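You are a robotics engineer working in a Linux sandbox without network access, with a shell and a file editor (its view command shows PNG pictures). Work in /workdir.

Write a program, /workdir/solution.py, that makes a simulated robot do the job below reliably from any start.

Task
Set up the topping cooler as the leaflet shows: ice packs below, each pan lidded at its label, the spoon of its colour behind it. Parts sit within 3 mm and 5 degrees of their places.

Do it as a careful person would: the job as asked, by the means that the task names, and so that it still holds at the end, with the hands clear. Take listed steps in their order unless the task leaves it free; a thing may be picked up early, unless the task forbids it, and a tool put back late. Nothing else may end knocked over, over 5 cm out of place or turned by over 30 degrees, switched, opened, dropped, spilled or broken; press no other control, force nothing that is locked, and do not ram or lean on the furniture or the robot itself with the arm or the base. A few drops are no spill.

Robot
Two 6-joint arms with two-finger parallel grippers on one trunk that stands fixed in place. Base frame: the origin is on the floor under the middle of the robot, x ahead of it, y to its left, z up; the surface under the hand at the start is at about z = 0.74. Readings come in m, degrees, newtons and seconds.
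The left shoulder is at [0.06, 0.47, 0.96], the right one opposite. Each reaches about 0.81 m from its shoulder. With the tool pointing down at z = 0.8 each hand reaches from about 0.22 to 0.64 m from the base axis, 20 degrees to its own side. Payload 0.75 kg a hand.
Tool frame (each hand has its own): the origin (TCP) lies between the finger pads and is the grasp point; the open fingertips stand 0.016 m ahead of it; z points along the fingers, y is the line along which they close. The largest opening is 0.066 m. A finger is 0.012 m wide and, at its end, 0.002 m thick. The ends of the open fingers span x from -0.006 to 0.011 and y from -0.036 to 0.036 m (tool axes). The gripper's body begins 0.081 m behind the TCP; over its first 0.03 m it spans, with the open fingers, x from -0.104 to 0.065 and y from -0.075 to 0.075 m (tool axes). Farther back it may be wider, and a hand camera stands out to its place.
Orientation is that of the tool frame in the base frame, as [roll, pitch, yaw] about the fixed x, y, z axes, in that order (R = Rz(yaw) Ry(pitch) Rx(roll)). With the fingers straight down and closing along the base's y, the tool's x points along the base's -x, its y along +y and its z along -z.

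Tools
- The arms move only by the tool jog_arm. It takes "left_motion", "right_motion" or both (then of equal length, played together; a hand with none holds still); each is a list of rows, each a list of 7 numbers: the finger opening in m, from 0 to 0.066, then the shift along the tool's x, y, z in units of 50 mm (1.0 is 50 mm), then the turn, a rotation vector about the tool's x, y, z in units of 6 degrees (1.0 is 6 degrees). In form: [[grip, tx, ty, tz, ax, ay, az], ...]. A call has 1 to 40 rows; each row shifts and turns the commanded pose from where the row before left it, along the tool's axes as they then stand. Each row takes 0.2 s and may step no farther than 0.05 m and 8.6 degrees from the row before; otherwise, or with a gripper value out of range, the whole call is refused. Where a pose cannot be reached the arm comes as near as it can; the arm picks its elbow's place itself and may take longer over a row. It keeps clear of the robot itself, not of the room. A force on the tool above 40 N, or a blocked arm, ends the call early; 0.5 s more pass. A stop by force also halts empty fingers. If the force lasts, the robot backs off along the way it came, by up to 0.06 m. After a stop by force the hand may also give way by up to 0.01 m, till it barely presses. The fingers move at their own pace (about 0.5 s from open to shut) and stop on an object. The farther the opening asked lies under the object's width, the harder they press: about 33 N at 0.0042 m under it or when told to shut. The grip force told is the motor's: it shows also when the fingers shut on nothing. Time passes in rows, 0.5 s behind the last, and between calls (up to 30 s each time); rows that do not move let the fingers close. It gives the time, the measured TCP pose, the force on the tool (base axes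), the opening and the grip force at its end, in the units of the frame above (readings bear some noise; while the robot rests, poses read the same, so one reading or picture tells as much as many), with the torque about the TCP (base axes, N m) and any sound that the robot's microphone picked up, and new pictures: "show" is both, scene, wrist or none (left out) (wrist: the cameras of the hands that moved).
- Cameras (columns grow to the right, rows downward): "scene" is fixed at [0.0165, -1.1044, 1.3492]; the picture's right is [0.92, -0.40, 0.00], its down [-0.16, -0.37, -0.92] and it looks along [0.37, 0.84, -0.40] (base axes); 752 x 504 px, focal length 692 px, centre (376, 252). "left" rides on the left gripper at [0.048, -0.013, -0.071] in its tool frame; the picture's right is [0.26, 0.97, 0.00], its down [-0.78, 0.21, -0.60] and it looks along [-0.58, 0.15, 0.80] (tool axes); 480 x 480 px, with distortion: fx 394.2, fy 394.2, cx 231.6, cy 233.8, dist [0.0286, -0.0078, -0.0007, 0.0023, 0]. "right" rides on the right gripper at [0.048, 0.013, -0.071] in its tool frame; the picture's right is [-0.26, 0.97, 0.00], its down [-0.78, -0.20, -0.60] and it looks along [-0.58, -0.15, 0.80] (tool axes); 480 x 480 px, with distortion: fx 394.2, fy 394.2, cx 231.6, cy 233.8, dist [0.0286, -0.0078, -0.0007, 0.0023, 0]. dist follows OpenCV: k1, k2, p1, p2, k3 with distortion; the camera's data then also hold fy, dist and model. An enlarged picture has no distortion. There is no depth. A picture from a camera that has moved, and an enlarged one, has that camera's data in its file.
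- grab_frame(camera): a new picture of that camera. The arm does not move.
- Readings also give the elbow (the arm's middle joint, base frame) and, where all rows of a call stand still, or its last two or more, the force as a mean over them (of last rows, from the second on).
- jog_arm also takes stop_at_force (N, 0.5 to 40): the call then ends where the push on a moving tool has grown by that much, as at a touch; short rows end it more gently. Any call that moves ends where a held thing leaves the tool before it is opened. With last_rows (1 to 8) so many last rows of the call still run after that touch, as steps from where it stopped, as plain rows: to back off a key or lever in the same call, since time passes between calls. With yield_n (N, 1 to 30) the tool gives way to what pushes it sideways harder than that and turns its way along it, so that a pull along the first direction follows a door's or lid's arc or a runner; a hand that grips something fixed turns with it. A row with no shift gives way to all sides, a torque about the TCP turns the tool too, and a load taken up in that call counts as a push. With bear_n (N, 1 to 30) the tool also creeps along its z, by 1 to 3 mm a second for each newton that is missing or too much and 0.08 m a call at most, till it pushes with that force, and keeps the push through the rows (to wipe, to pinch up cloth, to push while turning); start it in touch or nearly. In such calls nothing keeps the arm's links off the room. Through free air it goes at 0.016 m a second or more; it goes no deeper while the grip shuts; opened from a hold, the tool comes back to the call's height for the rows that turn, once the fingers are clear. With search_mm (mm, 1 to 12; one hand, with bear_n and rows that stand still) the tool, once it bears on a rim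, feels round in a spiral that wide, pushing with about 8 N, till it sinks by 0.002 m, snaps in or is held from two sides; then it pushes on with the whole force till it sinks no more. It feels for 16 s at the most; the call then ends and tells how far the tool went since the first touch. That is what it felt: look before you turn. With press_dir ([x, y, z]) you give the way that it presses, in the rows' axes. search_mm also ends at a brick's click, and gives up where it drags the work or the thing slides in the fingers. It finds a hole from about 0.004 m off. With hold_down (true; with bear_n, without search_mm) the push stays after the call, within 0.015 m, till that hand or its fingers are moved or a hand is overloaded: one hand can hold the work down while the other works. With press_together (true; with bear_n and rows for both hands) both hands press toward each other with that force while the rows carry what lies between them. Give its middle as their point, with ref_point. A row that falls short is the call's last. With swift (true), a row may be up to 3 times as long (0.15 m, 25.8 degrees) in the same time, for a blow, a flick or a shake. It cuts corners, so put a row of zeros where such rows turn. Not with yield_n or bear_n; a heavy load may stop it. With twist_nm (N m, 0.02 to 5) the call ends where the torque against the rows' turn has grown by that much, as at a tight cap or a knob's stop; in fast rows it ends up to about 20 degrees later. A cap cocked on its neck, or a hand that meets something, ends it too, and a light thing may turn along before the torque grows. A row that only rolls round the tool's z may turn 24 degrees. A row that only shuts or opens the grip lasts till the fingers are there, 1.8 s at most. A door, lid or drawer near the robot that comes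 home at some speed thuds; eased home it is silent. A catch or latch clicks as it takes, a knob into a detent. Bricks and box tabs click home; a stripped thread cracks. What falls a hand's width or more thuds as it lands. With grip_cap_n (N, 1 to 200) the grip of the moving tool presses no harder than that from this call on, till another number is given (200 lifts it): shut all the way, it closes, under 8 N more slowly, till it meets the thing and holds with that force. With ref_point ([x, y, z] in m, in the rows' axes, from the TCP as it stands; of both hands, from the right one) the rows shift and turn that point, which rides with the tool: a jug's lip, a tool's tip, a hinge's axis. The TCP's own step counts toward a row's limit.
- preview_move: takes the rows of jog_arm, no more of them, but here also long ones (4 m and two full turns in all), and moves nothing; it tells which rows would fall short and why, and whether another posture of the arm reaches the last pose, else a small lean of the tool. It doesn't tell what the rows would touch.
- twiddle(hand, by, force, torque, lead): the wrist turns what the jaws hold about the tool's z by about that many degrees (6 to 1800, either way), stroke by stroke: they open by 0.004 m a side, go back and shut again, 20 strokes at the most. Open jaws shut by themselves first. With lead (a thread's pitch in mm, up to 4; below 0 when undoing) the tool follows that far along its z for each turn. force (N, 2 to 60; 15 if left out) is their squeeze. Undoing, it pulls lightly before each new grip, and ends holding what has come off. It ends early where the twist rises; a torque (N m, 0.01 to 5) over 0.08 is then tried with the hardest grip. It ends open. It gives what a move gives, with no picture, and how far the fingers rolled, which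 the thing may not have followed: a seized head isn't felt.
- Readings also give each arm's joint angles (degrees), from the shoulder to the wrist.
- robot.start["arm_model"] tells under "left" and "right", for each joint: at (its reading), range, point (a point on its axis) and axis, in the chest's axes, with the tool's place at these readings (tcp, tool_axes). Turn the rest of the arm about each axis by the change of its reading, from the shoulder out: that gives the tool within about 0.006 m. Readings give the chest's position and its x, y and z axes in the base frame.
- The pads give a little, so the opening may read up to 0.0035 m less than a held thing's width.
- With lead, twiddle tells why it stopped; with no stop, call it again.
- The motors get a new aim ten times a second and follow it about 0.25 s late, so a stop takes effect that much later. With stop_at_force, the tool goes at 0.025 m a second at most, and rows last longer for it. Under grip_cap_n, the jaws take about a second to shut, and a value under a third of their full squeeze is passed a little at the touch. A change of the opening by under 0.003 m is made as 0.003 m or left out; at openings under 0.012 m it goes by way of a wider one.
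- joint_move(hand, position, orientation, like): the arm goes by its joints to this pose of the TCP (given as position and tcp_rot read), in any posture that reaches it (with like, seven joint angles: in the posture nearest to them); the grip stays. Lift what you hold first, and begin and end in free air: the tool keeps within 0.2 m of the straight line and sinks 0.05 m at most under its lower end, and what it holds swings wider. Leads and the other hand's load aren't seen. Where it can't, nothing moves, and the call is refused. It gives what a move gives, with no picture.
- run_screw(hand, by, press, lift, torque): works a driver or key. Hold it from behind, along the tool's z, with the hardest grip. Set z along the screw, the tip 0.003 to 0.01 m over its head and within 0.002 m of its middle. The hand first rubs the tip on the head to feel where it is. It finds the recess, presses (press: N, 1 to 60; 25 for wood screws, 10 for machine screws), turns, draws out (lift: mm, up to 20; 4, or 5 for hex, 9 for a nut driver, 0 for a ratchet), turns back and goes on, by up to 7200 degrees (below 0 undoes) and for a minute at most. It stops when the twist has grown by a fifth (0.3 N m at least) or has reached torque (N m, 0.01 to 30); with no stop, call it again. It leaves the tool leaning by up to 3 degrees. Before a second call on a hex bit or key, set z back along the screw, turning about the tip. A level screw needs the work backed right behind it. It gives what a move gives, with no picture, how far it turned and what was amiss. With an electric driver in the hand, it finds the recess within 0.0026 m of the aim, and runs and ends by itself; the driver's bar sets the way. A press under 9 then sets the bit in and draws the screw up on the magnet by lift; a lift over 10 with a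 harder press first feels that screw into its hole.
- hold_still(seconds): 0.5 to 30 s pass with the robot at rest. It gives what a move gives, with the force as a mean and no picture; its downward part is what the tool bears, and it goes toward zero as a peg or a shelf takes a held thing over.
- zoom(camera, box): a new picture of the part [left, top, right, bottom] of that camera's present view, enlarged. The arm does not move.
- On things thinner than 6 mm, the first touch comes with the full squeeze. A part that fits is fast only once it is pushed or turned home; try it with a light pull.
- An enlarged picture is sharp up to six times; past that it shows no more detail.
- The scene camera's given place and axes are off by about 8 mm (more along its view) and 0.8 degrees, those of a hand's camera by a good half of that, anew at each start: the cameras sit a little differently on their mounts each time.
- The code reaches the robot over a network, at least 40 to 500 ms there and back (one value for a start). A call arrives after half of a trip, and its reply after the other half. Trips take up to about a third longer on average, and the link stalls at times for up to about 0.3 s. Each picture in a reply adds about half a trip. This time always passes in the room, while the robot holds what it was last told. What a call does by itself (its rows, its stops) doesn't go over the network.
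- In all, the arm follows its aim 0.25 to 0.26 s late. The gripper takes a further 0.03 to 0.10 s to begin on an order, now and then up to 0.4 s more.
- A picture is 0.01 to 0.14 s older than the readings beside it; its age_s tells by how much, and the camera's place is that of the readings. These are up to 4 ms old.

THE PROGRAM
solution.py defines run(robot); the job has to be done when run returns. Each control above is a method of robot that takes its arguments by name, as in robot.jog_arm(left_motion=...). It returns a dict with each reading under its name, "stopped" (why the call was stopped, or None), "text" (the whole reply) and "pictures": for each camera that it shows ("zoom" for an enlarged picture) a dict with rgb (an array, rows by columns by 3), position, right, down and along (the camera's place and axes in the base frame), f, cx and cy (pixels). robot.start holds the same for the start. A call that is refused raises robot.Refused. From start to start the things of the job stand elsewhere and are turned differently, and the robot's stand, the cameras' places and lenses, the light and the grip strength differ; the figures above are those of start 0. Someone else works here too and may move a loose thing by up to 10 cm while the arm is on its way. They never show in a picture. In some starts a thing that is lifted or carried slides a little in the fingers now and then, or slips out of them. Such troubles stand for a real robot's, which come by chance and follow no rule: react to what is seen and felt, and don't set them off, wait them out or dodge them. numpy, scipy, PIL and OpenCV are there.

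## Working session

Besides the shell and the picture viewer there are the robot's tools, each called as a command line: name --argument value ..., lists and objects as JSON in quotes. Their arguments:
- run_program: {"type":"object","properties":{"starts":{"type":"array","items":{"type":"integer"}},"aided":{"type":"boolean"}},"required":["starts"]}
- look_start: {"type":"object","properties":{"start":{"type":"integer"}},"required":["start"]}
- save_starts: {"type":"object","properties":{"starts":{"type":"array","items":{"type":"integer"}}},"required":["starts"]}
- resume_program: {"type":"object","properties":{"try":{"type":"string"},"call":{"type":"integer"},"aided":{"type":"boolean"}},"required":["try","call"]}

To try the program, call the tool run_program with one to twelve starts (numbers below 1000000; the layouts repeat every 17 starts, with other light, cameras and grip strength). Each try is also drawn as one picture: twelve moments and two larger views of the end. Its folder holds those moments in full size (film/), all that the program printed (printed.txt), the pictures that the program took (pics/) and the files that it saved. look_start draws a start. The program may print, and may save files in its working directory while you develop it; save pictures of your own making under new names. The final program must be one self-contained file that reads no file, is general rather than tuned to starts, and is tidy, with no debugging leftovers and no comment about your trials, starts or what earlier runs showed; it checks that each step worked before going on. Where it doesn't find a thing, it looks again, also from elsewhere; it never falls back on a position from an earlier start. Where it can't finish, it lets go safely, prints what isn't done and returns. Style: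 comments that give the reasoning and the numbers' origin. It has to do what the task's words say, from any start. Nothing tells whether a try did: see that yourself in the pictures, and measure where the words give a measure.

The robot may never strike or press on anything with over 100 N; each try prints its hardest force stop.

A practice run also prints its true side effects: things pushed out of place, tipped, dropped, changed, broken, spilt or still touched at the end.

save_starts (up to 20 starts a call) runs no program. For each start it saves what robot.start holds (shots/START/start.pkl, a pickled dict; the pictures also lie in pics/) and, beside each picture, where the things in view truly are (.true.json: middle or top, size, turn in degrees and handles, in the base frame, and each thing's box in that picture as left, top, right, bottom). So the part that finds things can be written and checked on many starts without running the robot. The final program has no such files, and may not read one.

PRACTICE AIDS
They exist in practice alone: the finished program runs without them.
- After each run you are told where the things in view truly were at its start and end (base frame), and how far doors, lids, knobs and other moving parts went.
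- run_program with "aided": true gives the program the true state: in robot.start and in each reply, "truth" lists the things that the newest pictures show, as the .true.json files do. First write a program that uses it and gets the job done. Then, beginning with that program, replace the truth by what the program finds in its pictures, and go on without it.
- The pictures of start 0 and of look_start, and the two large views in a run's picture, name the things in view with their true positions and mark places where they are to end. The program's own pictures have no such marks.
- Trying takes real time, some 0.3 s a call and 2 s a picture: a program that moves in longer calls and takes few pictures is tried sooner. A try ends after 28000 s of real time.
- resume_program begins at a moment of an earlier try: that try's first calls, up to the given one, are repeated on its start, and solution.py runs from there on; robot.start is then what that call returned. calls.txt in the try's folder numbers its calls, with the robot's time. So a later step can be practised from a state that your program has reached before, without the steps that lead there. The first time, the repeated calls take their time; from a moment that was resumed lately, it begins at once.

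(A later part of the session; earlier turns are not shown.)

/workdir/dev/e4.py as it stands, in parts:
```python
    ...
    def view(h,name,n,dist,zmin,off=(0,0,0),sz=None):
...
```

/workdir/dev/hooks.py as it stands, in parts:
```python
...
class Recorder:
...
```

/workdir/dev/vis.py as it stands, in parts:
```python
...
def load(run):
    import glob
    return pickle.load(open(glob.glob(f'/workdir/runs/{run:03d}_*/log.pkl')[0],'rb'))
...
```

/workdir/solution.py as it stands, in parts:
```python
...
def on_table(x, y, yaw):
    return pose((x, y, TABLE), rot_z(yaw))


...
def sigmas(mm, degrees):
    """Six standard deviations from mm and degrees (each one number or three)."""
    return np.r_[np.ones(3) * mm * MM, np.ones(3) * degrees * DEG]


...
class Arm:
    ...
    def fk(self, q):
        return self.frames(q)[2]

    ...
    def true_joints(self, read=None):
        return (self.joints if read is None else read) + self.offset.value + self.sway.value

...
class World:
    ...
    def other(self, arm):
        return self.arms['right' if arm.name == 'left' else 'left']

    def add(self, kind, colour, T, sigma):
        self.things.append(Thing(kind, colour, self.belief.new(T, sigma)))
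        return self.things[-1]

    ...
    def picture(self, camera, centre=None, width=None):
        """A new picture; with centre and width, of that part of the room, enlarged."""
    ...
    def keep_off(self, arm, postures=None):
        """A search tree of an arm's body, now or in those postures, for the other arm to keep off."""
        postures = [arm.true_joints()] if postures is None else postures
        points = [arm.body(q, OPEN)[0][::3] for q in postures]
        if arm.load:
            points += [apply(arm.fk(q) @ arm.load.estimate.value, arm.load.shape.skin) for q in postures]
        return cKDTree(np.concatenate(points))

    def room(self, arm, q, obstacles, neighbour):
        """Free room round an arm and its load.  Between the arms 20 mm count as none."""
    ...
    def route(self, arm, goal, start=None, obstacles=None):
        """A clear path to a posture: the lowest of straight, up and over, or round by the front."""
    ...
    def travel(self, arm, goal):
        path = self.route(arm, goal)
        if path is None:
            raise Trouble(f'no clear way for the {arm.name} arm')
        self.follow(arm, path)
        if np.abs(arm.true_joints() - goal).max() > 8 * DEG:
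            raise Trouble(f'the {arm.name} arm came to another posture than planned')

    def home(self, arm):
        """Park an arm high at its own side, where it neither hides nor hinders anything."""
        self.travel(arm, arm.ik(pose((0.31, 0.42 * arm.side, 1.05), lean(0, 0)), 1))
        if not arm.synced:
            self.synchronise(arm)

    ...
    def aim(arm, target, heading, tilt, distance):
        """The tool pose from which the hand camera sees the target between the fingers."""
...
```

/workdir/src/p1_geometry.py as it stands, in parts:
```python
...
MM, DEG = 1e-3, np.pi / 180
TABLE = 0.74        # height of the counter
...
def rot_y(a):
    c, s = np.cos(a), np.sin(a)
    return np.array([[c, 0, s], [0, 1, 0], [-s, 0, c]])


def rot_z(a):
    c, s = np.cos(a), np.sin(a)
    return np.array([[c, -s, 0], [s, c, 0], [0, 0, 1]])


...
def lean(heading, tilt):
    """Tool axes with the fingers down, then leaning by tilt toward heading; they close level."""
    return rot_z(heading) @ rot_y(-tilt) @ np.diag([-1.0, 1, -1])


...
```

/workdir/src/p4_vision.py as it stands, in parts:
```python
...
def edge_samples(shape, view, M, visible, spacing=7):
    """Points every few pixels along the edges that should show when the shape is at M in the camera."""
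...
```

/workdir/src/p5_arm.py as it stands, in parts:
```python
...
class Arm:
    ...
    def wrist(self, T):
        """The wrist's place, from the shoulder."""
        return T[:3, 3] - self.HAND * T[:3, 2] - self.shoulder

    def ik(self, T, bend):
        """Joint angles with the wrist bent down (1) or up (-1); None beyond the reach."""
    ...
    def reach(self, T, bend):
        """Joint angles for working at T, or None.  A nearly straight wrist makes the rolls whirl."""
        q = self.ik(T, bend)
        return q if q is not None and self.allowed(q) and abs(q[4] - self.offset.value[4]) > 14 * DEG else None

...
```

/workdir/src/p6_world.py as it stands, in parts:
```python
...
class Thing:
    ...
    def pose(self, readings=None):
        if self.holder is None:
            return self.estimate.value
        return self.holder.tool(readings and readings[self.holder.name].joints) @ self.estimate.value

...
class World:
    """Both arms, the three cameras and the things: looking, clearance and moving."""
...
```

```bash
cd /workdir && cat src/p6_world.py dev/hooks.py dev/e7.py
```

```text
# ---------------------------------------------------------------------------- the robot in its room

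class Thing:
    """A thing on the counter.  Its estimated pose is in the base frame, or in its holder's tool frame."""

    def __init__(self, kind, colour, estimate):
        self.kind, self.colour, self.estimate = kind, colour, estimate
        self.shape, self.holder = SHAPES[kind], None
        self.name = f'{colour} {kind}' if colour else kind

    def pose(self, readings=None):
        if self.holder is None:
            return self.estimate.value
        return self.holder.tool(readings and readings[self.holder.name].joints) @ self.estimate.value

    def unknowns(self):
        return [self.estimate] + ([self.holder.offset, self.holder.sway] if self.holder else [])


class World:
    """Both arms, the three cameras and the things: looking, clearance and moving."""

    # The arms' pedestals.
    FIXED = np.array([[[-0.08, y - 0.1, 0.7], [0.17, y + 0.1, 0.9]] for y in (-0.47, 0.47)])

    def __init__(self, robot):
        self.robot, self.belief = robot, Belief()
        self.arms = {name: Arm(robot, self.belief, name) for name in ('left', 'right')}
        self.scene_picture = robot.start['pictures']['scene']
        self.scene = self.belief.new(camera_pose(self.scene_picture), sigmas(np.array([8, 8, 14]), 0.8))
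        self.things = []
        self.ceiling = 0.91     # till the things are found, all under this height counts as taken

    def other(self, arm):
        return self.arms['right' if arm.name == 'left' else 'left']

    def add(self, kind, colour, T, sigma):
        self.things.append(Thing(kind, colour, self.belief.new(T, sigma)))
        return self.things[-1]

    # ---- looking

    def readings(self):
        return {name: Reading(arm.joints, arm.opening) for name, arm in self.arms.items()}

    def camera(self, name, readings=None):
        if name == 'scene':
            return self.scene.value
        arm = self.arms[name]
        return arm.tool(readings and readings[name].joints) @ arm.mount.value

    def picture(self, camera, centre=None, width=None):
        """A new picture; with centre and width, of that part of the room, enlarged."""
        lens = self.robot.start['pictures'][camera]
        full, reply = np.array(lens['rgb'].shape[1::-1]), None
        if centre is not None:
            p = apply(inv(self.camera(camera)), centre)
            half = full / 2 * max(lens['f'] * width / max(p[2], 0.02) / full[1], 1 / 6)
            if half[1] < 0.42 * full[1]:
                middle = np.clip(p[:2] / p[2] * lens['f'] + (lens['cx'], lens['cy']), half, full - half)
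                reply = self.robot.zoom(camera=camera, box=[int(v) for v in (*(middle - half), *(middle + half))])
        picture = reply['pictures']['zoom'] if reply else self.robot.grab_frame(camera=camera)['pictures'][camera]
        if camera in self.arms:     # an arm creeps after a move; the picture tells where it is now
            arm = self.arms[camera]
            arm.note_pose(camera_pose(picture) @ inv(arm.given_mount), arm.joints)
        return View(picture, camera, self.readings())

    def robot_depth(self, view):
        """For each pixel, how far away the robot's own body blocks the view."""
        back = inv(self.camera(view.camera, view.readings))
        depth = np.full(view.size[::-1], 9.0, np.float32)
        for name, arm in self.arms.items():
            joints, opening = view.readings[name]
            if name == view.camera:
                blocks = [apply(arm.tool(joints), b) for b in arm.finger_blocks(opening)]
            else:
                blocks = arm.blocks(arm.true_joints(joints), opening)
                blocks.append(corners(*self.FIXED[int(arm.side > 0)]))
            for block in blocks:
                points = apply(back, block).reshape(8, 3)
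                if points[:, 2].min() < 0.01 < points[:, 2].max():
                    points = apply(back, skin(block, 10 * MM))
                points = points[points[:, 2] > 0.01]
                if len(points) > 2:
                    hull = cv2.convexHull(np.clip(view.project(points), -9000, 9000).astype(np.int32))
                    layer = np.full_like(depth, 9.0)
                    cv2.fillConvexPoly(layer, hull, float(points[:, 2].min()))
                    np.minimum(depth, layer, out=depth)
        return cv2.erode(depth, np.ones((13, 13), np.uint8))

    def visibility(self, view, thing=None):
        """A test for points (in the camera's axes): are they clear of the robot and the other things?"""
        depth, camera = self.robot_depth(view), self.camera(view.camera, view.readings)
        others = [(t.shape.boxes, inv(t.pose(view.readings)) @ camera) for t in self.things
                  if t is not thing and t.kind != 'leaflet']

        def visible(points):
            pixel = np.clip(view.project(points), 0, view.size - 1).astype(int)
            free = depth[pixel[:, 1], pixel[:, 0]] > points[:, 2]
            # Things rest on each other, so a sight line starts 3 mm in front of its point.
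            start = points - unit(points) * 3 * MM
            for boxes, T in others:
                free &= ~behind_boxes(apply(T, start), T[:3, 3], boxes, 0.3 * MM)
            return free
        return visible

    def relation(self, view, thing):
        """The thing's pose in the camera as a function, and the unknowns it depends on."""
        arm = self.arms.get(view.camera)
        unknowns = thing.unknowns() + ([arm.offset, arm.sway, arm.mount] if arm else [self.scene])
        return (lambda: inv(self.camera(view.camera, view.readings)) @ thing.pose(view.readings),
                list(dict.fromkeys(unknowns)))

    def fit(self, view, thing):
        expected, cov = self.belief.expect(*self.relation(view, thing))
        return fit_edges(thing.shape, view, expected, cov, self.visibility(view, thing))

    def measure(self, view, thing):
        """Look for the thing where it is expected, and learn from it.

        True if it is there, False if it is not, None if the view cannot tell.
        """
        fit = self.fit(view, thing)
        if fit is None or fit.count < 20:
            return None
        if fit.support < SUPPORT[thing.kind]:
            return False
        self.belief.fuse(*self.relation(view, thing), fit.pose, fit.information)
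        return True

    # ---- clearance

    def obstacles(self, ignore=(), extra=()):
        """(shape, inverse pose) of the things that stand about; extra adds (shape, pose) pairs."""
        standing = [(t.shape, t.pose()) for t in self.things if t.holder is None and t not in ignore]
        return [(shape, inv(T)) for shape, T in [*standing, *extra]]

    def distances(self, points, obstacles, limit=0.04):
        """Each point's distance from the counter and the obstacles, up to the limit."""
        gap = np.minimum(points[:, 2] - max(TABLE, self.ceiling), limit)
        for shape, back in obstacles:
            local = points @ back[:3, :3].T + back[:3, 3]
            near = (np.abs(local - shape.middle) < shape.bounds[1] - shape.middle + limit).all(1)
            if near.any():
                gap[near] = np.minimum(gap[near], box_distance(local[near], shape.boxes))
        near = points[:, 0] < 0.17 + limit
        gap[near] = np.minimum(gap[near], box_distance(points[near], self.FIXED))
        return gap

    def clearance(self, arm, q, opening, obstacles):
        """Free room round the fingertips, and round the rest of the arm."""
        points, margin = arm.body(q, opening)
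        gap = self.distances(points, obstacles) - margin
        tips = margin < 0.2 * MM
        return gap[tips].min(), gap[~tips].min()

    def keep_off(self, arm, postures=None):
        """A search tree of an arm's body, now or in those postures, for the other arm to keep off."""
        postures = [arm.true_joints()] if postures is None else postures
        points = [arm.body(q, OPEN)[0][::3] for q in postures]
        if arm.load:
            points += [apply(arm.fk(q) @ arm.load.estimate.value, arm.load.shape.skin) for q in postures]
        return cKDTree(np.concatenate(points))

    def room(self, arm, q, obstacles, neighbour):
        """Free room round an arm and its load.  Between the arms 20 mm count as none."""
        points, margin = arm.body(q, arm.opening)
        if arm.load:
            carried = apply(arm.fk(q) @ arm.load.estimate.value, arm.load.shape.skin)
            points, margin = np.r_[points, carried], np.r_[margin, np.zeros(len(carried))]
        apart = neighbour.query(points[::3], distance_upper_bound=0.07)[0].min() - 0.02
        return min((self.distances(points, obstacles) - margin).min(), apart)

    # ---- moving

    def jog(self, arm, rows, **options):
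        """Play rows.  A stop drops the command, which then has to be set anew in free air."""
        for first in range(0, len(rows), 40):
            motion = [[float(v) for v in row] for row in rows[first:first + 40]]
            reply = self.robot.jog_arm(**{arm.name + '_motion': motion}, **options)
            for each in self.arms.values():
                each.note(reply)
            if reply['stopped']:
                arm.command, arm.synced = arm.fk(arm.joints), False
                arm.anchor = arm.true_joints()
                raise Trouble(f"the {arm.name} arm was stopped: {reply['stopped']}")
        return reply

    def follow(self, arm, path, learn=True, rest=1):
        """Go through joint postures, one a row, and rest for some rows at the last."""
        self.jog(arm, arm.rows_along(list(path) + [path[-1]] * rest))
        if learn:
            arm.learn(path[-1])

    def set_fingers(self, arm, opening, **options):
        arm.grip = float(np.clip(opening, 0, OPEN))
        self.jog(arm, arm.rows_to(arm.command) * 2, **options)

    def synchronise(self, arm):
        """Rows are relative to a command that is never told; a joint move sets it to a known one."""
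        aim = arm.fk(arm.joints + arm.lag(arm.true_joints()) - arm.bias)
        turn = Rotation.from_matrix(aim[:3, :3]).as_euler('xyz', degrees=True)
        try:
            reply = self.robot.joint_move(hand=arm.name, position=aim[:3, 3].tolist(), orientation=turn.tolist())
        except self.robot.Refused:
            return
        arm.note(reply)
        arm.command, arm.synced, arm.bias = aim, True, np.zeros(6)

    @staticmethod
    def glide(arm, q0, q1, step=0.02):
        """Postures from q0 to q1, all joints turning evenly."""
        far = np.linalg.norm(arm.fk(q0)[:3, 3] - arm.fk(q1)[:3, 3])
        n = int(max(far / step, np.linalg.norm(q1 - q0) / (6 * DEG))) + 1
        path = list(np.linspace(q0, q1, n + 1)[1:])
        return path

    @staticmethod
    def line(arm, q0, q1, step=0.02):
        """Postures from q0 to q1 with the wrist on a straight line and the hand turning evenly,
        so that a level load stays level; None if the joints cannot do that."""
        A, B = arm.fk(q0), arm.fk(q1)
        turn = rotvec(B[:3, :3] @ A[:3, :3].T)
        w0, w1 = arm.wrist(A), arm.wrist(B)
        for way in (turn, turn - 2 * np.pi * unit(turn)):
            far = max(np.linalg.norm(w1 - w0), np.linalg.norm(B[:3, 3] - A[:3, 3]))
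            n = int(max(far / step, np.linalg.norm(way) / (5 * DEG), np.abs(q1 - q0).max() / (5 * DEG))) + 1
            path = [q0]
            for t in np.arange(1, n + 1) / n:
                R = rot(way * t) @ A[:3, :3]
                q = arm.ik(pose(arm.shoulder + w0 + (w1 - w0) * t + arm.HAND * R[:, 2], R), np.sign(q0[4]))
                if q is None or np.abs(q - path[-1]).max() > 25 * DEG or np.abs(q[[3, 5]]).max() > 176 * DEG:
                    break
                path.append(q)
            else:
                if np.abs(path[-1] - q1).max() < DEG:
                    return path[1:]
        return None

    def route(self, arm, goal, start=None, obstacles=None):
        """A clear path to a posture: the lowest of straight, up and over, or round by the front."""
        start = arm.true_joints() if start is None else start
        obstacles = self.obstacles() if obstacles is None else obstacles
        neighbour = self.keep_off(self.other(arm))
        ends = [(arm.fk(q), self.room(arm, q, obstacles, neighbour)) for q in (start, goal)]

        def clear(q):
            # The arm strays by up to 15 mm on the way; near the ends it is slow and may be closer.
            here = arm.fk(q)[:3, 3]
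            needed = min(0.018, *[gap - 1.5 * MM + 0.12 * np.linalg.norm(here - T[:3, 3]) for T, gap in ends])
            return self.room(arm, q, obstacles, neighbour) > needed

        def raised(q, height, back):
            T = arm.fk(q)
            w = arm.wrist(T) + UP * max(height - T[2, 3], 0)
            level = np.linalg.norm(w[:2])
            fits = np.sqrt(max(max(0.585, np.linalg.norm(arm.wrist(T))) ** 2 - w[2] ** 2, 0.01))
            w[:2] *= max(min(level - back, fits), min(level, 0.25)) / level
            return arm.ik(shifted(T, w - arm.wrist(T)), np.sign(q[4]))

        low, high = sorted(T[2, 3] for T, _ in ends)
        heights = [high + h for h in (0, 0.025, 0.05, 0.08, 0.12, 0.17, 0.24)]
        options = sorted(itertools.product([low] + heights, (0, 0.07, 0.15, 0.25), (0, 0.07, 0.15, 0.25)),
                         key=lambda o: 3 * o[0] + o[1] + o[2])
        join = self.line if arm.load else self.glide
        for height, back0, back1 in options:
            stops = [start, raised(start, height, 0), raised(start, height, back0),
                     raised(goal, height, back1), raised(goal, height, 0), goal]
            if any(q is None for q in stops):
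                continue
            legs = [join(arm, a, b) for a, b in zip(stops, stops[1:]) if np.abs(a - b).max() > 0.01 * DEG]
            if any(leg is None for leg in legs):
                continue
            path = [q for leg in legs for q in leg + leg[-1:]] or [goal]    # a pause keeps a corner sharp
            if all(clear(q) for k in (0, 2, 1, 3) for q in path[k::4]):
                return path
        return None

    def travel(self, arm, goal):
        path = self.route(arm, goal)
        if path is None:
            raise Trouble(f'no clear way for the {arm.name} arm')
        self.follow(arm, path)
        if np.abs(arm.true_joints() - goal).max() > 8 * DEG:
            raise Trouble(f'the {arm.name} arm came to another posture than planned')

    def home(self, arm):
        """Park an arm high at its own side, where it neither hides nor hinders anything."""
        self.travel(arm, arm.ik(pose((0.31, 0.42 * arm.side, 1.05), lean(0, 0)), 1))
        if not arm.synced:
            self.synchronise(arm)

    @staticmethod
    def aim(arm, target, heading, tilt, distance):
        """The tool pose from which the hand camera sees the target between the fingers."""
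        R, mount = lean(heading, tilt), arm.mount.value
        sight = R @ mount[:3, :3] @ unit((0, -0.1, 1))
        return pose(np.asarray(target) - sight * distance - R @ mount[:3, 3], R)




# ======== development hooks (not part of the final program)
import pickle, time, sys
np.set_printoptions(precision=3, suppress=True, linewidth=170)
LOG = open('log.txt', 'w')
def say(*a):
    print(*a, file=LOG, flush=True)
class Recorder:
    def __init__(s, robot):
        s.r = robot; s.start = robot.start; s.Refused = robot.Refused; s.n = 0; s.calls = []; s.truth = robot.start.get('truth'); s.last = robot.start
    def __getattr__(s, name):
        f = getattr(s.r, name)
        def call(**kw):
            s.n += 1
            try: reply = f(**kw)
            except s.Refused as e:
                say('REFUSED', name, e); s.calls.append((name, kw, None)); raise
            keep = {k: v for k, v in reply.items() if k != 'text' or reply.get('stopped')}
            keep['pictures'] = {c: {**p, 'rgb': cv2.imencode('.png', p['rgb'])[1]} for c, p in (reply.get('pictures') or {}).items()}
            s.calls.append((name, kw, keep))
            if reply.get('truth'): s.truth = reply['truth']
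            if 'left_position' in reply: s.last = reply
            if reply.get('stopped'): say('STOPPED', s.n, reply['text'][:400])
            if 'sound' in reply and reply['sound']: say('SOUND', s.n, reply['sound'])
            return reply
        return call
    def save(s): pickle.dump((s.start, s.calls), open('calls.pkl', 'wb'))
SUPPORT={}
def run(robot):
    R=Recorder(robot); W=World(R); views=[]
    try:
        for arm in W.arms.values(): W.home(arm)
        for arm in W.arms.values():
            for x,y,heading,tilt,dist in SURVEY:
                q=arm.reach(W.aim(arm,(x,y*arm.side,TABLE),heading*arm.side*DEG,tilt*DEG,dist),1)
                W.travel(arm,q); say(arm.name,(q-arm.true_joints())/DEG,arm.bias/DEG)
                W.picture(arm.name)
            W.home(arm)
    finally: R.save()
SURVEY=((0.50,0.38,0,-15,0.47),(0.72,0.36,-15,-8,0.47),(0.50,0.06,-35,-12,0.47),(0.36,0.2,10,-28,0.42))
```

View /workdir/start0/pics/000_scene.png

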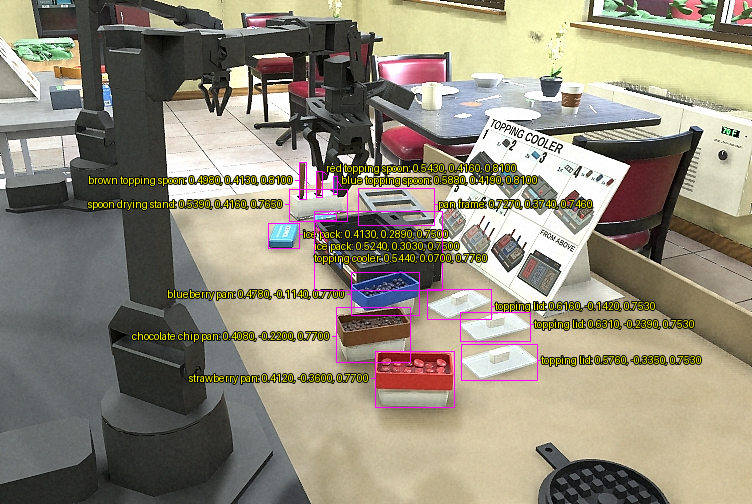

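```bash
cd /workdir && cat dev/vis.py dev/mont.py dev/plot.py; ls shots/0 shots/0/pics; cat shots/0/pics/*scene*.true.json | head -60
```

```text
from base import *
import cv2
class View:
    def __init__(s,p):
        rgb=p['rgb'];s.f=p['f'];s.c=np.array([p['cx'],p['cy']])-0.5
        if 'dist' in p:
            K=np.array([[p['f'],0,s.c[0]],[0,p.get('fy',p['f']),s.c[1]],[0,0,1]]);K2=K.copy();K2[1,1]=p['f']
            mx,my=cv2.initUndistortRectifyMap(K,np.array(p['dist'],float),None,K2,rgb.shape[1::-1],cv2.CV_32FC1)
            rgb=cv2.remap(rgb,mx,my,cv2.INTER_CUBIC,borderMode=cv2.BORDER_REPLICATE)
        s.rgb=rgb;s.img=cv2.GaussianBlur(rgb.astype(np.float32),(0,0),0.7)
        U,_,V=np.linalg.svd(np.c_[p['right'],p['down'],p['along']]);s.T=pose(p['position'],U@V)
        s.H,s.W=rgb.shape[:2];s.mask=np.ones((s.H,s.W),bool)
    def px(s,Y): return Y[...,:2]/np.maximum(Y[...,2:],1e-3)*s.f+s.c
def app(T,X): return np.asarray(X)@T[:3,:3].T+T[:3,3]
def unit(v): return v/np.maximum(np.linalg.norm(v,axis=-1,keepdims=True),1e-12)
class Shape:
    def __init__(s): s.E=[];s.B=[]
    def edge(s,a,b,na,nb,use='s',r=0,hint=(0,0,0),tag=''): s.E.append((np.array(a)/1e3,np.array(b)/1e3,unit(np.array(na,float)),unit(np.array(nb,float)),use,r/1e3,hint,tag))
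    def ring(s,cx,cy,hx,hy,z,up=1,out=1,cut=1,sides='xXyY',slope=0,slope2=0,**k):
        for sd in sides:
            g=1 if sd.isupper() else -1
            if sd in 'xX': a,b,n=(cx+g*hx,cy-hy+cut,z),(cx+g*hx,cy+hy-cut,z),np.array([g*out,0,0.])
            else: a,b,n=(cx-hx+cut,cy+g*hy,z),(cx+hx-cut,cy+g*hy,z),np.array([0,g*out,0.])
            Z=np.array([0,0,up])
            s.edge(a,b,Z+slope2*n,n+slope*Z,**k)
    def posts(s,cx,cy,hx,hy,z0,z1,r=0,which=((1,1),(1,-1),(-1,1),(-1,-1)),out=1,**k):
        for a,b in which: s.edge((cx+a*(hx-r),cy+b*(hy-r),z0),(cx+a*(hx-r),cy+b*(hy-r),z1),(a*out,0,0),(0,b*out,0),r=r,**k)
    def solid(s,x0,x1,y0,y1,z0,z1): s.B.append(np.array([[x0,y0,z0],[x1,y1,z1]])/1e3)
    def done(s):
        s.a,s.b,s.na,s.nb=[np.array([e[i] for e in s.E]) for i in range(4)]
        s.use=np.array([e[4] for e in s.E]);s.r=np.array([e[5] for e in s.E]);s.hint=np.array([e[6] for e in s.E],float);s.tag=np.array([e[7] for e in s.E])
        s.B=np.array(s.B).reshape(-1,2,3);return s
def hidden(X,eye,B,m=0.0003):
    if len(B)==0: return np.zeros(len(X),bool)
    d=eye-X;d=np.where(abs(d)<1e-9,1e-9,d)
    t0=(B[None,:,0]+m-X[:,None])/d[:,None];t1=(B[None,:,1]-m-X[:,None])/d[:,None]
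    n=np.minimum(t0,t1).max(2);f=np.maximum(t0,t1).min(2)
    return ((n<f)&(f>0)&(n<1)).any(1)
def points(S,idx,t,eye):
    X=S.a[idx]+(S.b-S.a)[idx]*t[:,None];tan=unit((S.b-S.a)[idx])
    o=unit(np.cross(tan,eye-X));ref=np.where((S.use[idx]=='m')[:,None]|((((eye-X)*S.na[idx]).sum(1)>0)&(((eye-X)*S.nb[idx]).sum(1)>0))[:,None],S.nb[idx],(S.na+S.nb)[idx])
    o*=np.sign((o*ref).sum(1))[:,None]
    return X+o*S.r[idx,None],tan,o
def samples(S,V,M,step=6,others=()):
    "M: object in camera"
    eye=inv(M)[:3,3];mid=(S.a+S.b)/2;e=unit(eye-mid);fa=(e*S.na).sum(1);fb=(e*S.nb).sum(1)
    sil=(fa>0)!=(fb>0);cre=(fa>0.1)&(fb>0.1)
    ok=np.where(S.use=='m',fa>0.15,np.where(S.use=='s',sil,np.where(S.use=='c',cre,sil|cre)))
    L=np.linalg.norm(V.px(app(M,S.a))-V.px(app(M,S.b)),axis=1);n=np.where(ok,np.clip(L/step,1,120),0).astype(int)
    idx=np.repeat(np.arange(len(n)),n);t=np.concatenate([(np.arange(k)+.5)/k for k in n if k]+[[]])
    X,tan,o=points(S,idx,t,eye);Y=app(M,X);u=V.px(Y)
    ok=(Y[:,2]>0.02)&(u>4).all(1)&(u[:,0]<V.W-5)&(u[:,1]<V.H-5)
    ok[ok]=V.mask[u[ok,1].astype(int),u[ok,0].astype(int)]
    ok&=~hidden(X,eye,S.B)
    for S2,M2 in others: ok&=~hidden(app(inv(M2),Y),inv(M2)[:3,3],S2.B,-0.001)
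    idx,t,X,tan,o,u=idx[ok],t[ok],X[ok],tan[ok],o[ok],u[ok]
    d=unit(V.px(app(M,X+tan*1e-3))-u);nrm=np.c_[-d[:,1],d[:,0]]
    nrm*=np.sign(((V.px(app(M,X+o*1e-3))-u)*nrm).sum(1))[:,None]
    return dict(idx=idx,t=t,X=X,u=u,n=nrm,hint=S.hint[idx])
def response(V,sm,R):
    s=np.arange(-R-1,R+2);d=np.c_[sm['n'][:,1],-sm['n'][:,0]];P=0
    for k in(-2,0,2):
        g=(sm['u'][:,None]+s[None,:,None]*sm['n'][:,None]+k*d[:,None]).astype(np.float32)
        P=P+cv2.remap(V.img,g[...,0],g[...,1],cv2.INTER_LINEAR,borderMode=cv2.BORDER_REPLICATE)/3
    D=(P[:,:-2]-P[:,2:])/2;h=sm['hint']
    G=np.where((abs(h).sum(1)>0)[:,None],np.maximum((D*unit(h)[:,None]).sum(2),0),np.linalg.norm(D,axis=2))
    return G
def match(V,sm,R,sig=None):
    G=response(V,sm,R+1);s=np.arange(-R,R+1);c=G[:,1:-1];pk=(c>=G[:,:-2])&(c>G[:,2:])&(c>1.5)
    sc=np.where(pk,np.sqrt(c)*np.exp(-0.5*(s/(sig or R*0.7))**2),0);k=sc.argmax(1);i=np.arange(len(k))
    a,b,cc=G[i,k],G[i,k+1],G[i,k+2];off=s[k]+0.5*(a-cc)/np.minimum(a-2*b+cc,-1e-6)
    return np.where(sc[i,k]>0,off,0),np.where(sc[i,k]>0,b/(b+4),0)
def fit(S,V,M,ranges=(12,8,5,3,2,2),prior=(0.02,0.1),step=6):
    M0=M.copy()
    for R in ranges:
        sm=samples(S,V,M,step)
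        if len(sm['X'])<10: return M,0,0
        off,w=match(V,sm,R);tgt=sm['u']+off[:,None]*sm['n']
        for it in range(4):
            Y=app(M,sm['X']);r=((V.px(Y)-tgt)*sm['n']).sum(1)
            g=np.c_[sm['n'],-(sm['n']*Y[:,:2]).sum(1)/Y[:,2]]*V.f/Y[:,2:]
            J=np.c_[g,np.cross(Y-M[:3,3],g)];ww=w/(1+(r/(0.25*R))**2)
            P=np.diag(np.repeat(1/np.array(prior)**2,3));e=np.r_[M[:3,3]-M0[:3,3],logR(M[:3,:3]@M0[:3,:3].T)]
            d=-np.linalg.solve(J.T@(J*ww[:,None])+P,J.T@(ww*r)+P@e)
            M=pose(M[:3,3]+d[:3],rv(d[3:])@M[:3,:3])
    return M,float(np.mean((w>0)&(abs(r)<1))),len(r)
def shift_search(S,V,M,R=45,rolls=(-4,-2,0,2,4)):
    g=cv2.GaussianBlur(V.img,(0,0),1.5);gx=cv2.Sobel(g,cv2.CV_32F,1,0)/8;gy=cv2.Sobel(g,cv2.CV_32F,0,1)/8
    best=(-1,M);sh=np.stack(np.meshgrid(np.arange(-R,R+1,2),np.arange(-R,R+1,2)),-1).reshape(-1,2)
    for ro in rolls:
        M1=pose(M[:3,3],rv(unit(M[:3,3])*np.radians(ro))@M[:3,:3]);sm=samples(S,V,M1,10)
        if len(sm['u'])<5: continue
        u=np.clip((sm['u'][None]+sh[:,None]).round().astype(int),0,[V.W-1,V.H-1])
        D=-(gx[u[...,1],u[...,0]]*sm['n'][:,:1]+gy[u[...,1],u[...,0]]*sm['n'][:,1:]);h=sm['hint']
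        G=np.where(abs(h).sum(1)>0,np.maximum((D*unit(h)).sum(2),0),np.linalg.norm(D,axis=2));sc=(G/(G+6)).mean(1);k=sc.argmax()
        if sc[k]>best[0]:
            a=unit(M[:3,3]);b=unit(np.r_[(V.px(M[:3,3])+sh[k]-V.c)/V.f,1]);best=(sc[k],pose([0,0,0],rv(np.cross(a,b)))@M1)
    return best[1]
def draw(V,items,scale=2):
    im=cv2.resize(V.rgb,None,fx=scale,fy=scale,interpolation=cv2.INTER_CUBIC)
    for S,M in items:
        sm=samples(S,V,M,4)
        for u in sm['u']: cv2.circle(im,tuple(((u+.5)*scale-.5).round().astype(int)),0 if scale<2 else 1,(0,255,0),-1)
    return im
def save(ims,fn,cols=3):
    h=max(i.shape[0] for i in ims);w=max(i.shape[1] for i in ims);rows=(len(ims)+cols-1)//cols;M=np.zeros((rows*h,cols*w,3),np.uint8)
    for k,i in enumerate(ims): M[k//cols*h:k//cols*h+i.shape[0],k%cols*w:k%cols*w+i.shape[1]]=i
    cv2.imwrite(fn,M[...,::-1])
def ortho(V,M,x0,x1,y0,y1,z,k=4,gamma=1,plane='z'):
    a,b=np.meshgrid(np.arange(y1,y0,-1/k),np.arange(x1,x0,-1/k))
    X={'z':np.stack([b,a,np.full_like(a,z)],-1),'x':np.stack([np.full_like(a,z),a,b],-1),'y':np.stack([a,np.full_like(a,z),b],-1)}[plane]/1e3
    u=V.px(app(M,X)).astype(np.float32);im=cv2.remap(V.rgb,u[...,0],u[...,1],cv2.INTER_CUBIC);im=((im/255)**gamma*255).astype(np.uint8)
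    for x in range(int(np.ceil(x0/10))*10,int(x1)+1,10):
        r=int((x1-x)*k);cv2.putText(im,str(x),(0,r),0,0.35,(255,255,0))
        for y in range(int(np.ceil(y0/10))*10,int(y1)+1,10):
            c=int((y1-y)*k);cv2.drawMarker(im,(c,r),(0,255,0),cv2.MARKER_CROSS,3)
    for y in range(int(np.ceil(y0/10))*10,int(y1)+1,10): cv2.putText(im,str(y),(int((y1-y)*k)-8,10),0,0.33,(255,255,0))
    return im
def load(run):
    import glob
    return pickle.load(open(glob.glob(f'/workdir/runs/{run:03d}_*/log.pkl')[0],'rb'))
def tpose(t,dyaw=0): return pose([t['centre'][0],t['centre'][1],t['centre'][2]-t['size'][2]/2],Rz(np.radians(t['yaw']+dyaw)))
def fingermask(V,h):
    pts=[[(0,105),(106,104),(106,165),(0,330)],[(336,205),(355,168),(480,245),(480,480),(390,480)]]
    m=np.ones((V.H,V.W),np.uint8)
    for p in pts:
        p=np.array(p)
        if h=='right': p=np.c_[463-p[:,0],p[:,1]]
        cv2.fillPoly(m,[p],0)
    V.mask=cv2.erode(m,np.ones((41,41)))>0
def loadpic(fn):
    import json
    p=json.load(open(fn.replace('.png','.json')));p={k:(np.array(v) if isinstance(v,list) else v) for k,v in p.items()};p['rgb']=cv2.imread(fn)[...,::-1].copy();return p
def calibrate(build,P,free,views,ranges=(5,3,2,2),verbose=True):
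    "views: list of [V,M,prior]"
    from scipy.optimize import least_squares
    P=dict(P)
    for R in ranges:
        S=build(P);obs=[]
        for v in views:
            V,M=v[:2];k=max(1,V.f/np.linalg.norm(M[:3,3])/2000)
            sm=samples(S,V,M,5);off,w=match(V,sm,int(R*k+.5));obs.append((sm,sm['u']+off[:,None]*sm['n'],w))
        for it in range(3):
            S=build(P);Ss=[build({**P,k:P[k]+0.05}) for k in free];n=len(free)+6*len(views);H=np.eye(n)*0;g=np.zeros(n);rs=[]
            H[:len(free),:len(free)]=np.eye(len(free))*0.05
            for j,(v,(sm,tgt,w)) in enumerate(zip(views,obs)):
                V,M=v[:2];eye=inv(M)[:3,3]
                f=lambda S:((V.px(app(M,points(S,sm['idx'],sm['t'],eye)[0]))-tgt)*sm['n']).sum(1)
                r=f(S);Y=app(M,points(S,sm['idx'],sm['t'],eye)[0]);gg=np.c_[sm['n'],-(sm['n']*Y[:,:2]).sum(1)/Y[:,2]]*V.f/Y[:,2:]
                J=np.c_[np.array([(f(s)-r)/0.05 for s in Ss]).reshape(len(free),-1).T,gg,np.cross(Y-M[:3,3],gg)];ww=w/(1+(r/(0.25*R))**2)
                ix=np.r_[np.arange(len(free)),len(free)+6*j+np.arange(6)];H[np.ix_(ix,ix)]+=J.T@(J*ww[:,None]);g[ix]+=J.T@(ww*r);rs.append(np.mean((abs(r)<0.7)&(w>0)))
                H[ix[-6:],ix[-6:]]+=1/np.repeat(v[2] if len(v)>2 else (0.02,0.05),3)**2
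            d=-np.linalg.solve(H,g)
            for i,k in enumerate(free): P[k]+=d[i]
            for j,v in enumerate(views): e=d[len(free)+6*j:][:6];v[1]=pose(v[1][:3,3]+e[:3],rv(e[3:])@v[1][:3,:3])
    sd=np.sqrt(np.diag(np.linalg.inv(H)))
    if verbose: print(' '.join(f'{k}={P[k]:.2f}({sd[i]:.2f})' for i,k in enumerate(free)));print(np.round(rs,2))
    return P
import sys
from PIL import Image
def mont(files,out,cols,scale=1.0):
    ims=[Image.open(f).convert('RGB') for f in files]
    w=int(max(i.width for i in ims)*scale);h=int(max(i.height for i in ims)*scale)
    rows=(len(ims)+cols-1)//cols
    M=Image.new('RGB',(w*cols,h*rows))
    for k,i in enumerate(ims):
        M.paste(i.resize((int(i.width*scale),int(i.height*scale)),Image.LANCZOS),((k%cols)*w,(k//cols)*h))
    M.save(out)
if __name__=='__main__':
    mont(sys.argv[4:],sys.argv[1],int(sys.argv[2]),float(sys.argv[3]))
import numpy as np,cv2
def panel(x,y,title='',w=300,h=260,xl=None,yl=None):
    im=np.full((h,w,3),255,np.uint8);x=np.asarray(x,float);y=np.asarray(y,float)
    xl=xl or (x.min()-1e-6,x.max()+1e-6);yl=yl or (y.min()-1e-6,y.max()+1e-6)
    X=lambda v:int(25+(v-xl[0])/(xl[1]-xl[0])*(w-35));Y=lambda v:int(h-20-(v-yl[0])/(yl[1]-yl[0])*(h-40))
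    for lim,isx in((xl,1),(yl,0)):
        st=10**np.floor(np.log10((lim[1]-lim[0])/2));st*=(1 if (lim[1]-lim[0])/st>5 else .5)*(2 if (lim[1]-lim[0])/st>10 else 1)
        for v in np.arange(np.ceil(lim[0]/st)*st,lim[1],st):
            c=(120,)*3 if abs(v)<1e-9 else (220,)*3
            if isx: cv2.line(im,(X(v),20),(X(v),h-20),c);cv2.putText(im,f'{round(v,6):g}',(X(v)-8,h-6),0,.33,(0,0,0))
            else: cv2.line(im,(25,Y(v)),(w-10,Y(v)),c);cv2.putText(im,f'{round(v,6):g}',(0,Y(v)+3),0,.33,(0,0,0))
    for a,b in zip(x,y): cv2.circle(im,(X(a),Y(b)),2,(0,0,255),-1)
    cv2.putText(im,title,(30,13),0,.45,(0,0,0));return im
shots/0:
pics
start.pkl

shots/0/pics:
000_left.json
000_left.png
000_left.true.json
000_right.json
000_right.png
000_right.true.json
000_scene.json
000_scene.png
000_scene.true.json
{"time_s": 0.0, "things": [{"name": "ice pack", "centre": [0.413, 0.289, 0.75], "size": [0.105, 0.054, 0.02], "yaw": -115.0, "tilt": 0, "foot_top_z": [0.74, 0.76], "box": [268, 223, 299, 248]}, {"name": "ice pack", "centre": [0.524, 0.303, 0.75], "size": [0.105, 0.054, 0.02], "yaw": -101.0, "tilt": 0, "foot_top_z": [0.74, 0.76], "box": [314, 214, 336, 220]}, {"name": "pan frame", "centre": [0.727, 0.374, 0.746], "size": [0.24, 0.13, 0.012], "yaw": -99.0, "tilt": 0, "foot_top_z": [0.74, 0.752], "box": [358, 188, 434, 225]}, {"name": "strawberry pan", "centre": [0.412, -0.36, 0.77], "size": [0.058, 0.11, 0.06], "yaw": -116.0, "tilt": 0, "foot_top_z": [0.74, 0.8], "box": [375, 351, 454, 407]}, {"name": "topping lid", "centre": [0.616, -0.142, 0.753], "size": [0.058, 0.11, 0.026], "yaw": -77.0, "tilt": 0, "foot_top_z": [0.74, 0.766], "box": [427, 289, 491, 319]}, {"name": "red topping spoon", "centre": [0.543, 0.416, 0.81], "size": [0.026, 0.01, 0.13], "yaw": -86.0, "tilt":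 5, "foot_top_z": [0.745, 0.875], "box": [316, 171, 322, 197]}, {"name": "blueberry pan", "centre": [0.478, -0.114, 0.77], "size": [0.058, 0.11, 0.06], "yaw": -81.0, "tilt": 0, "foot_top_z": [0.74, 0.8], "box": [351, 272, 419, 315]}, {"name": "topping lid", "centre": [0.631, -0.239, 0.753], "size": [0.058, 0.11, 0.026], "yaw": -89.0, "tilt": 0, "foot_top_z": [0.74, 0.766], "box": [460, 312, 530, 341]}, {"name": "blue topping spoon", "centre": [0.588, 0.419, 0.81], "size": [0.026, 0.01, 0.13], "yaw": -86.0, "tilt": 5, "foot_top_z": [0.745, 0.875], "box": [333, 176, 337, 194]}, {"name": "chocolate chip pan", "centre": [0.408, -0.22, 0.77], "size": [0.058, 0.11, 0.06], "yaw": -97.0, "tilt": 0, "foot_top_z": [0.74, 0.8], "box": [336, 307, 410, 362]}, {"name": "topping lid", "centre": [0.576, -0.335, 0.753], "size": [0.058, 0.11, 0.026], "yaw": -87.0, "tilt": 0, "foot_top_z": [0.74, 0.766], "box": [461, 344, 537, 380]}, {"name": "brown topping spoon", "centre": [0.498, 0.413, 0.81], "size": [0.026, 0.01, 0.13], "yaw": -86.0, "tilt": 5, "foot_top_z": [0.745, 0.875], "box": [299, 162, 306, 199]}, {"name": "spoon drying stand", "centre": [0.539, 0.416, 0.765], "size": [0.056, 0.13, 0.05], "yaw": -86.0, "tilt": 0, "foot_top_z": [0.74, 0.79], "box": [289, 189, 347, 221]}, {"name": "topping cooler", "centre": [0.544, 0.07, 0.776], "size": [0.262, 0.18, 0.072], "yaw": -90.0, "tilt": 0, "foot_top_z": [0.74, 0.812], "box": [314, 211, 442, 290]}]}
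```

```bash
cd /workdir && cat > dev/lib.py <<'E'
"""offline helpers: loads src as one module"""
import glob,pickle,sys,json,time,os
exec(''.join(open(f).read() for f in sorted(glob.glob('/workdir/src/p[1-9]*.py'))))
np.set_printoptions(precision=3, suppress=True, linewidth=170)
class Fake:
    class Refused(Exception): pass
    def __init__(s,start): s.start=start
def shot(n): return pickle.load(open(f'/workdir/shots/{n}/start.pkl','rb'))
def calls(run,start=None):
    f=glob.glob(f'/workdir/runs/{run:03d}_*/calls.pkl')[0]
    st,cs=pickle.load(open(f,'rb'))
    for name,kw,r in cs:
        if r:
            for p in r['pictures'].values(): p['rgb']=cv2.imdecode(p['rgb'],-1)
    return st,cs
def save(ims,fn,cols=3):
    h=max(i.shape[0] for i in ims);w=max(i.shape[1] for i in ims);rows=(len(ims)+cols-1)//cols;M=np.zeros((rows*h,cols*w,3),np.uint8)
    for k,i in enumerate(ims): M[k//cols*h:k//cols*h+i.shape[0],k%cols*w:k%cols*w+i.shape[1]]=np.clip(i,0,255) if i.ndim==3 else np.clip(i,0,255)[...,None]
    cv2.imwrite(fn,M[...,::-1])
def overlay(view,items,scale=1,visible=None):
    im=cv2.resize(np.clip(view.image,0,255).astype(np.uint8),None,fx=scale,fy=scale,interpolation=cv2.INTER_CUBIC)
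    for it in items:
        S,M=it[:2];vis=it[2] if len(it)>2 else (lambda p:np.ones(len(p),bool));col=it[3] if len(it)>3 else (0,255,0)
        for u in edge_samples(S,view,M,vis,4).pixel: cv2.circle(im,tuple(((u+.5)*scale-.5).round().astype(int)),0 if scale<2 else 1,col,-1)
    return im
KIND={'ice pack':('ice pack',None,0),'pan frame':('frame',None,0),'strawberry pan':('pan','red',90),'blueberry pan':('pan','blue',90),'chocolate chip pan':('pan','brown',90),'topping lid':('lid',None,90),'red topping spoon':('spoon','red',90),'blue topping spoon':('spoon','blue',90),'brown topping spoon':('spoon','brown',90),'spoon drying stand':('stand',None,90),'topping cooler':('cooler',None,90)}
def truth_pose(t):
    kind,colour,dy=KIND.get(t['name'],('leaflet',None,90) if 'leaflet' in t['name'] else (None,None,0))
    if kind is None: return None
    R=rot_z((t['yaw']+dy)*DEG)
    if kind=='spoon':
        R=R@rot_y(t['tilt']*DEG); return kind,colour,pose(np.array(t['centre'])-R[:,2]*0.065,R)
    return kind,colour,pose([t['centre'][0],t['centre'][1],t['centre'][2]-t['size'][2]/2],R)
def layout(n):
    out=[]
    for f in glob.glob(f'/workdir/shots/{n}/pics/*.true.json'):
        for t in json.load(open(f))['things']:
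            p=truth_pose(t)
            if p and not any(p[0]==o[0] and np.linalg.norm(p[2][:3,3]-o[2][:3,3])<0.005 for o in out): out.append(p)
    return out
E
cat > dev/t7.py <<'E'
from lib import *
W=World(Fake(shot(0)));arm=W.arms['left']
S=((0.30,0.44,1.08,-5,-8),(0.47,0.40,1.03,-10,-8),(0.36,0.16,1.02,-25,-10),(0.28,0.18,1.05,15,-14),(0.32,0.3,1.1,-35,-5))
for x,y,z,h,t in S:
    T=pose((x,y,z),lean(h*DEG,t*DEG));q=arm.ik(T,1);print(None if q is None else q/DEG,np.linalg.norm(arm.wrist(T)),arm.reach(T,1) is not None)
    C=T@arm.mount.value
    for u in((0,0),(480,0),(240,240),(0,480),(480,480)):
        d=C[:3,:3]@np.array([(u[0]-232)/394,(u[1]-234)/394,1]);print('   ',(C[:3,3]+d*(TABLE-C[2,3])/d[2])[:2],end='')
    print()
for n in range(17): print(n,sorted((k for k,_,_ in layout(n))).__len__(),[ (k,T[:2,3].round(2)) for k,_,T in layout(n) if k=='leaflet'])
E
cd dev && python t7.py; cat ../runs/009_start0/printed.txt | tail -40 | cut -c1-250
```

```text
[ -6.906 -16.857 104.244  -0.27  100.608  -1.937] 0.4169990415187766 True
    [0.281 0.239]    [0.207 0.671]    [0.493 0.495]    [1.042 0.159]    [0.95 1.05]
[-9.708 16.812 73.551  0.041 97.637  0.294] 0.5184417239035066 True
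    [0.434 0.224]    [0.401 0.608]    [0.639 0.433]    [1.095 0.096]    [1.082 0.884]
[-44.406  21.198  69.033  -3.351  99.196 -19.669] 0.5303968363699102 True
    [0.271 0.008]    [0.338 0.38 ]    [0.514 0.153]    [ 0.828 -0.252]    [1.013 0.451]
[-46.131   4.918  86.941 -12.277  94.891 -61.457] 0.478362979596612 True
    [ 0.294 -0.012]    [0.087 0.348]    [0.391 0.275]    [0.866 0.16 ]    [0.572 0.814]
[-33.275  -5.579  88.904   0.153 101.673   1.749] 0.4719228871960583 True
    [0.215 0.115]    [0.373 0.544]    [0.548 0.236]    [ 0.927 -0.427]    [1.326 0.517]
0 14 []
1 14 []
2 14 []
3 13 []
4 14 []
5 13 []
6 14 []
7 13 []
8 14 []
9 13 []
10 13 []
11 13 []
12 13 []
13 13 []
14 14 []
15 13 []
16 13 []
time_s: 2.0
left_position: [0.3598, 0.3616, 0.9931]
left_tcp_rot: [179.9, 8.4, 160.2]
left_contact_force: [3.8, -1.4, 1.1]
left_torque: [0.0, 0.09, -0.05]
left_gripper_width: 0.066
left_finger_force: 0.1
left_joint angles: [19.9, -11.4, 0.0, 115.8, -0.1, 67.2, 0.1]
left_elbow: [0.0589, 0.4702, 1.266
mid [ 40.0156  17.1673  96.6441 -16.2613  51.7549  48.5062]
far [ 49.5157  39.5248  66.0002 -37.9717  52.6174  67.26  ]
vfar [ 55.0425  52.8953  43.2408 -41.2963  61.4182  68.1202]
```

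```bash
cd /workdir && cat > dev/e7.py <<'E'
SUPPORT={}
SURVEY=((0.30,0.44,1.08,-5,-8),(0.47,0.40,1.03,-10,-8),(0.36,0.16,1.02,-25,-10),(0.28,0.18,1.05,15,-14))
def spread(W,arm,target,n):
    obstacles=W.obstacles();nb=W.keep_off(W.other(arm));c=[]
    for heading,tilt,distance in itertools.product(range(0,360,15),range(-60,61,15),(0.26,0.34)):
        T=W.aim(arm,target,heading*DEG,tilt*DEG,distance)
        q=arm.reach(T,1)
        view=(T@arm.mount.value)[2,2]
        if q is not None and view<-0.5 and abs(q[3])<120*DEG and abs(q[5])<150*DEG and W.room(arm,q,obstacles,nb)>0.03: c.append(q)
    c=np.array(c);say(len(c))
    pick=[arm.true_joints()]
    w=np.array([2,2,2,1,1.5,.7])
    for _ in range(n): pick.append(c[np.argmax(np.min([np.linalg.norm((c-p)*w,axis=1) for p in pick],0))])
    order=pick[:1];rest=pick[1:]
    while rest: order.append(rest.pop(int(np.argmin([np.linalg.norm(r-order[-1]) for r in rest]))))
    return order[1:]
def run(robot):
    R=Recorder(robot); W=World(R); views=[]
    try:
        for arm in W.arms.values(): W.home(arm)
        W.picture('scene')
        for arm in W.arms.values():
            for x,y,z,heading,tilt in SURVEY:
                q=arm.reach(pose((x,y*arm.side,z),lean(heading*arm.side*DEG,tilt*DEG)),1)
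                W.travel(arm,q); say(arm.name,(q-arm.true_joints())/DEG,arm.bias/DEG)
                W.picture(arm.name)
            W.home(arm)
        c=[t for n,k,r in R.calls if r for t in r.get('truth') or [] if t['name']=='topping cooler'][0]['centre']
        W.add('leaflet',None,on_table(c[0]+0.275,c[1]-0.1,0),sigmas(1,1))
        W.ceiling=0.89
        for arm in W.arms.values():
            for q in spread(W,arm,np.array(c)+(0,0,0.02),7):
                try: W.travel(arm,q)
                except Trouble as e: say(e); continue
                say(arm.name,q/DEG,(q-arm.true_joints())/DEG,arm.bias/DEG)
                W.picture(arm.name)
            W.home(arm)
    finally: R.save()
E
cat > build.sh <<'E'
#!/bin/bash
cd /workdir; if [ -n "$1" ]; then cat src/p[1-9]*.py dev/hooks.py dev/$1.py > solution.py; else cat src/p[1-9]*.py > solution.py; fi
E
chmod +x build.sh; ./build.sh e7; cat > dev/t8.py <<'E'
from lib import *
say=print
exec(open('e7.py').read())
W=World(Fake(shot(0)));W.add('leaflet',None,on_table(.544+0.275,-0.03,0),sigmas(1,1));W.ceiling=.89
for arm in W.arms.values():
    arm.joints=arm.ik(pose((0.31, 0.42 * arm.side, 1.05), lean(0, 0)), 1)
for arm in W.arms.values():
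    h=arm.joints
    for q in spread(W,arm,np.array([.544,.07,.796]),7):
        t=time.time();p=W.route(arm,q);print(q/DEG,arm.fk(q)[:3,3],None if p is None else len(p),time.time()-t);arm.joints=q
    arm.joints=h
E
cd dev; python t8.py
```

```text
46
[-55.335  19.75   80.109  10.343  68.913 -43.115] [0.368 0.084 0.978] 19 0.013496160507202148
[-48.086  42.596  32.735   0.    104.669 -33.086] [0.419 0.07  1.017] 12 0.01085662841796875
[-21.088  26.237  69.869 -14.254  78.736  71.077] [0.512 0.244 0.978] 21 0.014497041702270508
[-68.637  47.983  43.069  59.601  96.942  84.742] [0.415 0.033 1.011] 18 0.017797231674194336
[-55.58    5.443 112.794  77.074  35.31   82.526] [0.426 0.135 1.011] 19 0.007189750671386719
[-18.575  10.105 106.391 -74.604  36.464 -85.094] [0.507 0.199 1.011] 45 0.02372455596923828
[ -33.507   40.316   51.37   -14.662   61.785 -149.601] [0.56  0.086 0.968] 20 0.0071871280670166016
15
[53.201 30.629 62.396 -2.223 72.134  8.608] [ 0.398 -0.03   0.979] 22 0.0077838897705078125
[ 34.84   44.626  37.654  12.266  89.039 -54.432] [ 0.512 -0.104  0.979] 14 0.005207061767578125
[ 70.559  40.704  56.458 -60.6    69.614 -93.495] [0.412 0.038 1.011] 17 0.007437229156494141
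[  56.71    18.727   93.568  -66.515   25.113 -101.513] [ 0.446 -0.024  1.011] 12 0.0051136016845703125
[  52.315   40.6     58.292  -24.197   40.923 -145.062] [0.511 0.026 0.961] 14 0.006343841552734375
[ 35.865  21.087  89.87   62.511  23.527 106.948] [ 0.506 -0.06   1.011] 47 0.0149078369140625
[ 37.426  52.101  36.874  31.021  56.791 133.223] [0.552 0.015 0.961] 15 0.00575566291809082
```

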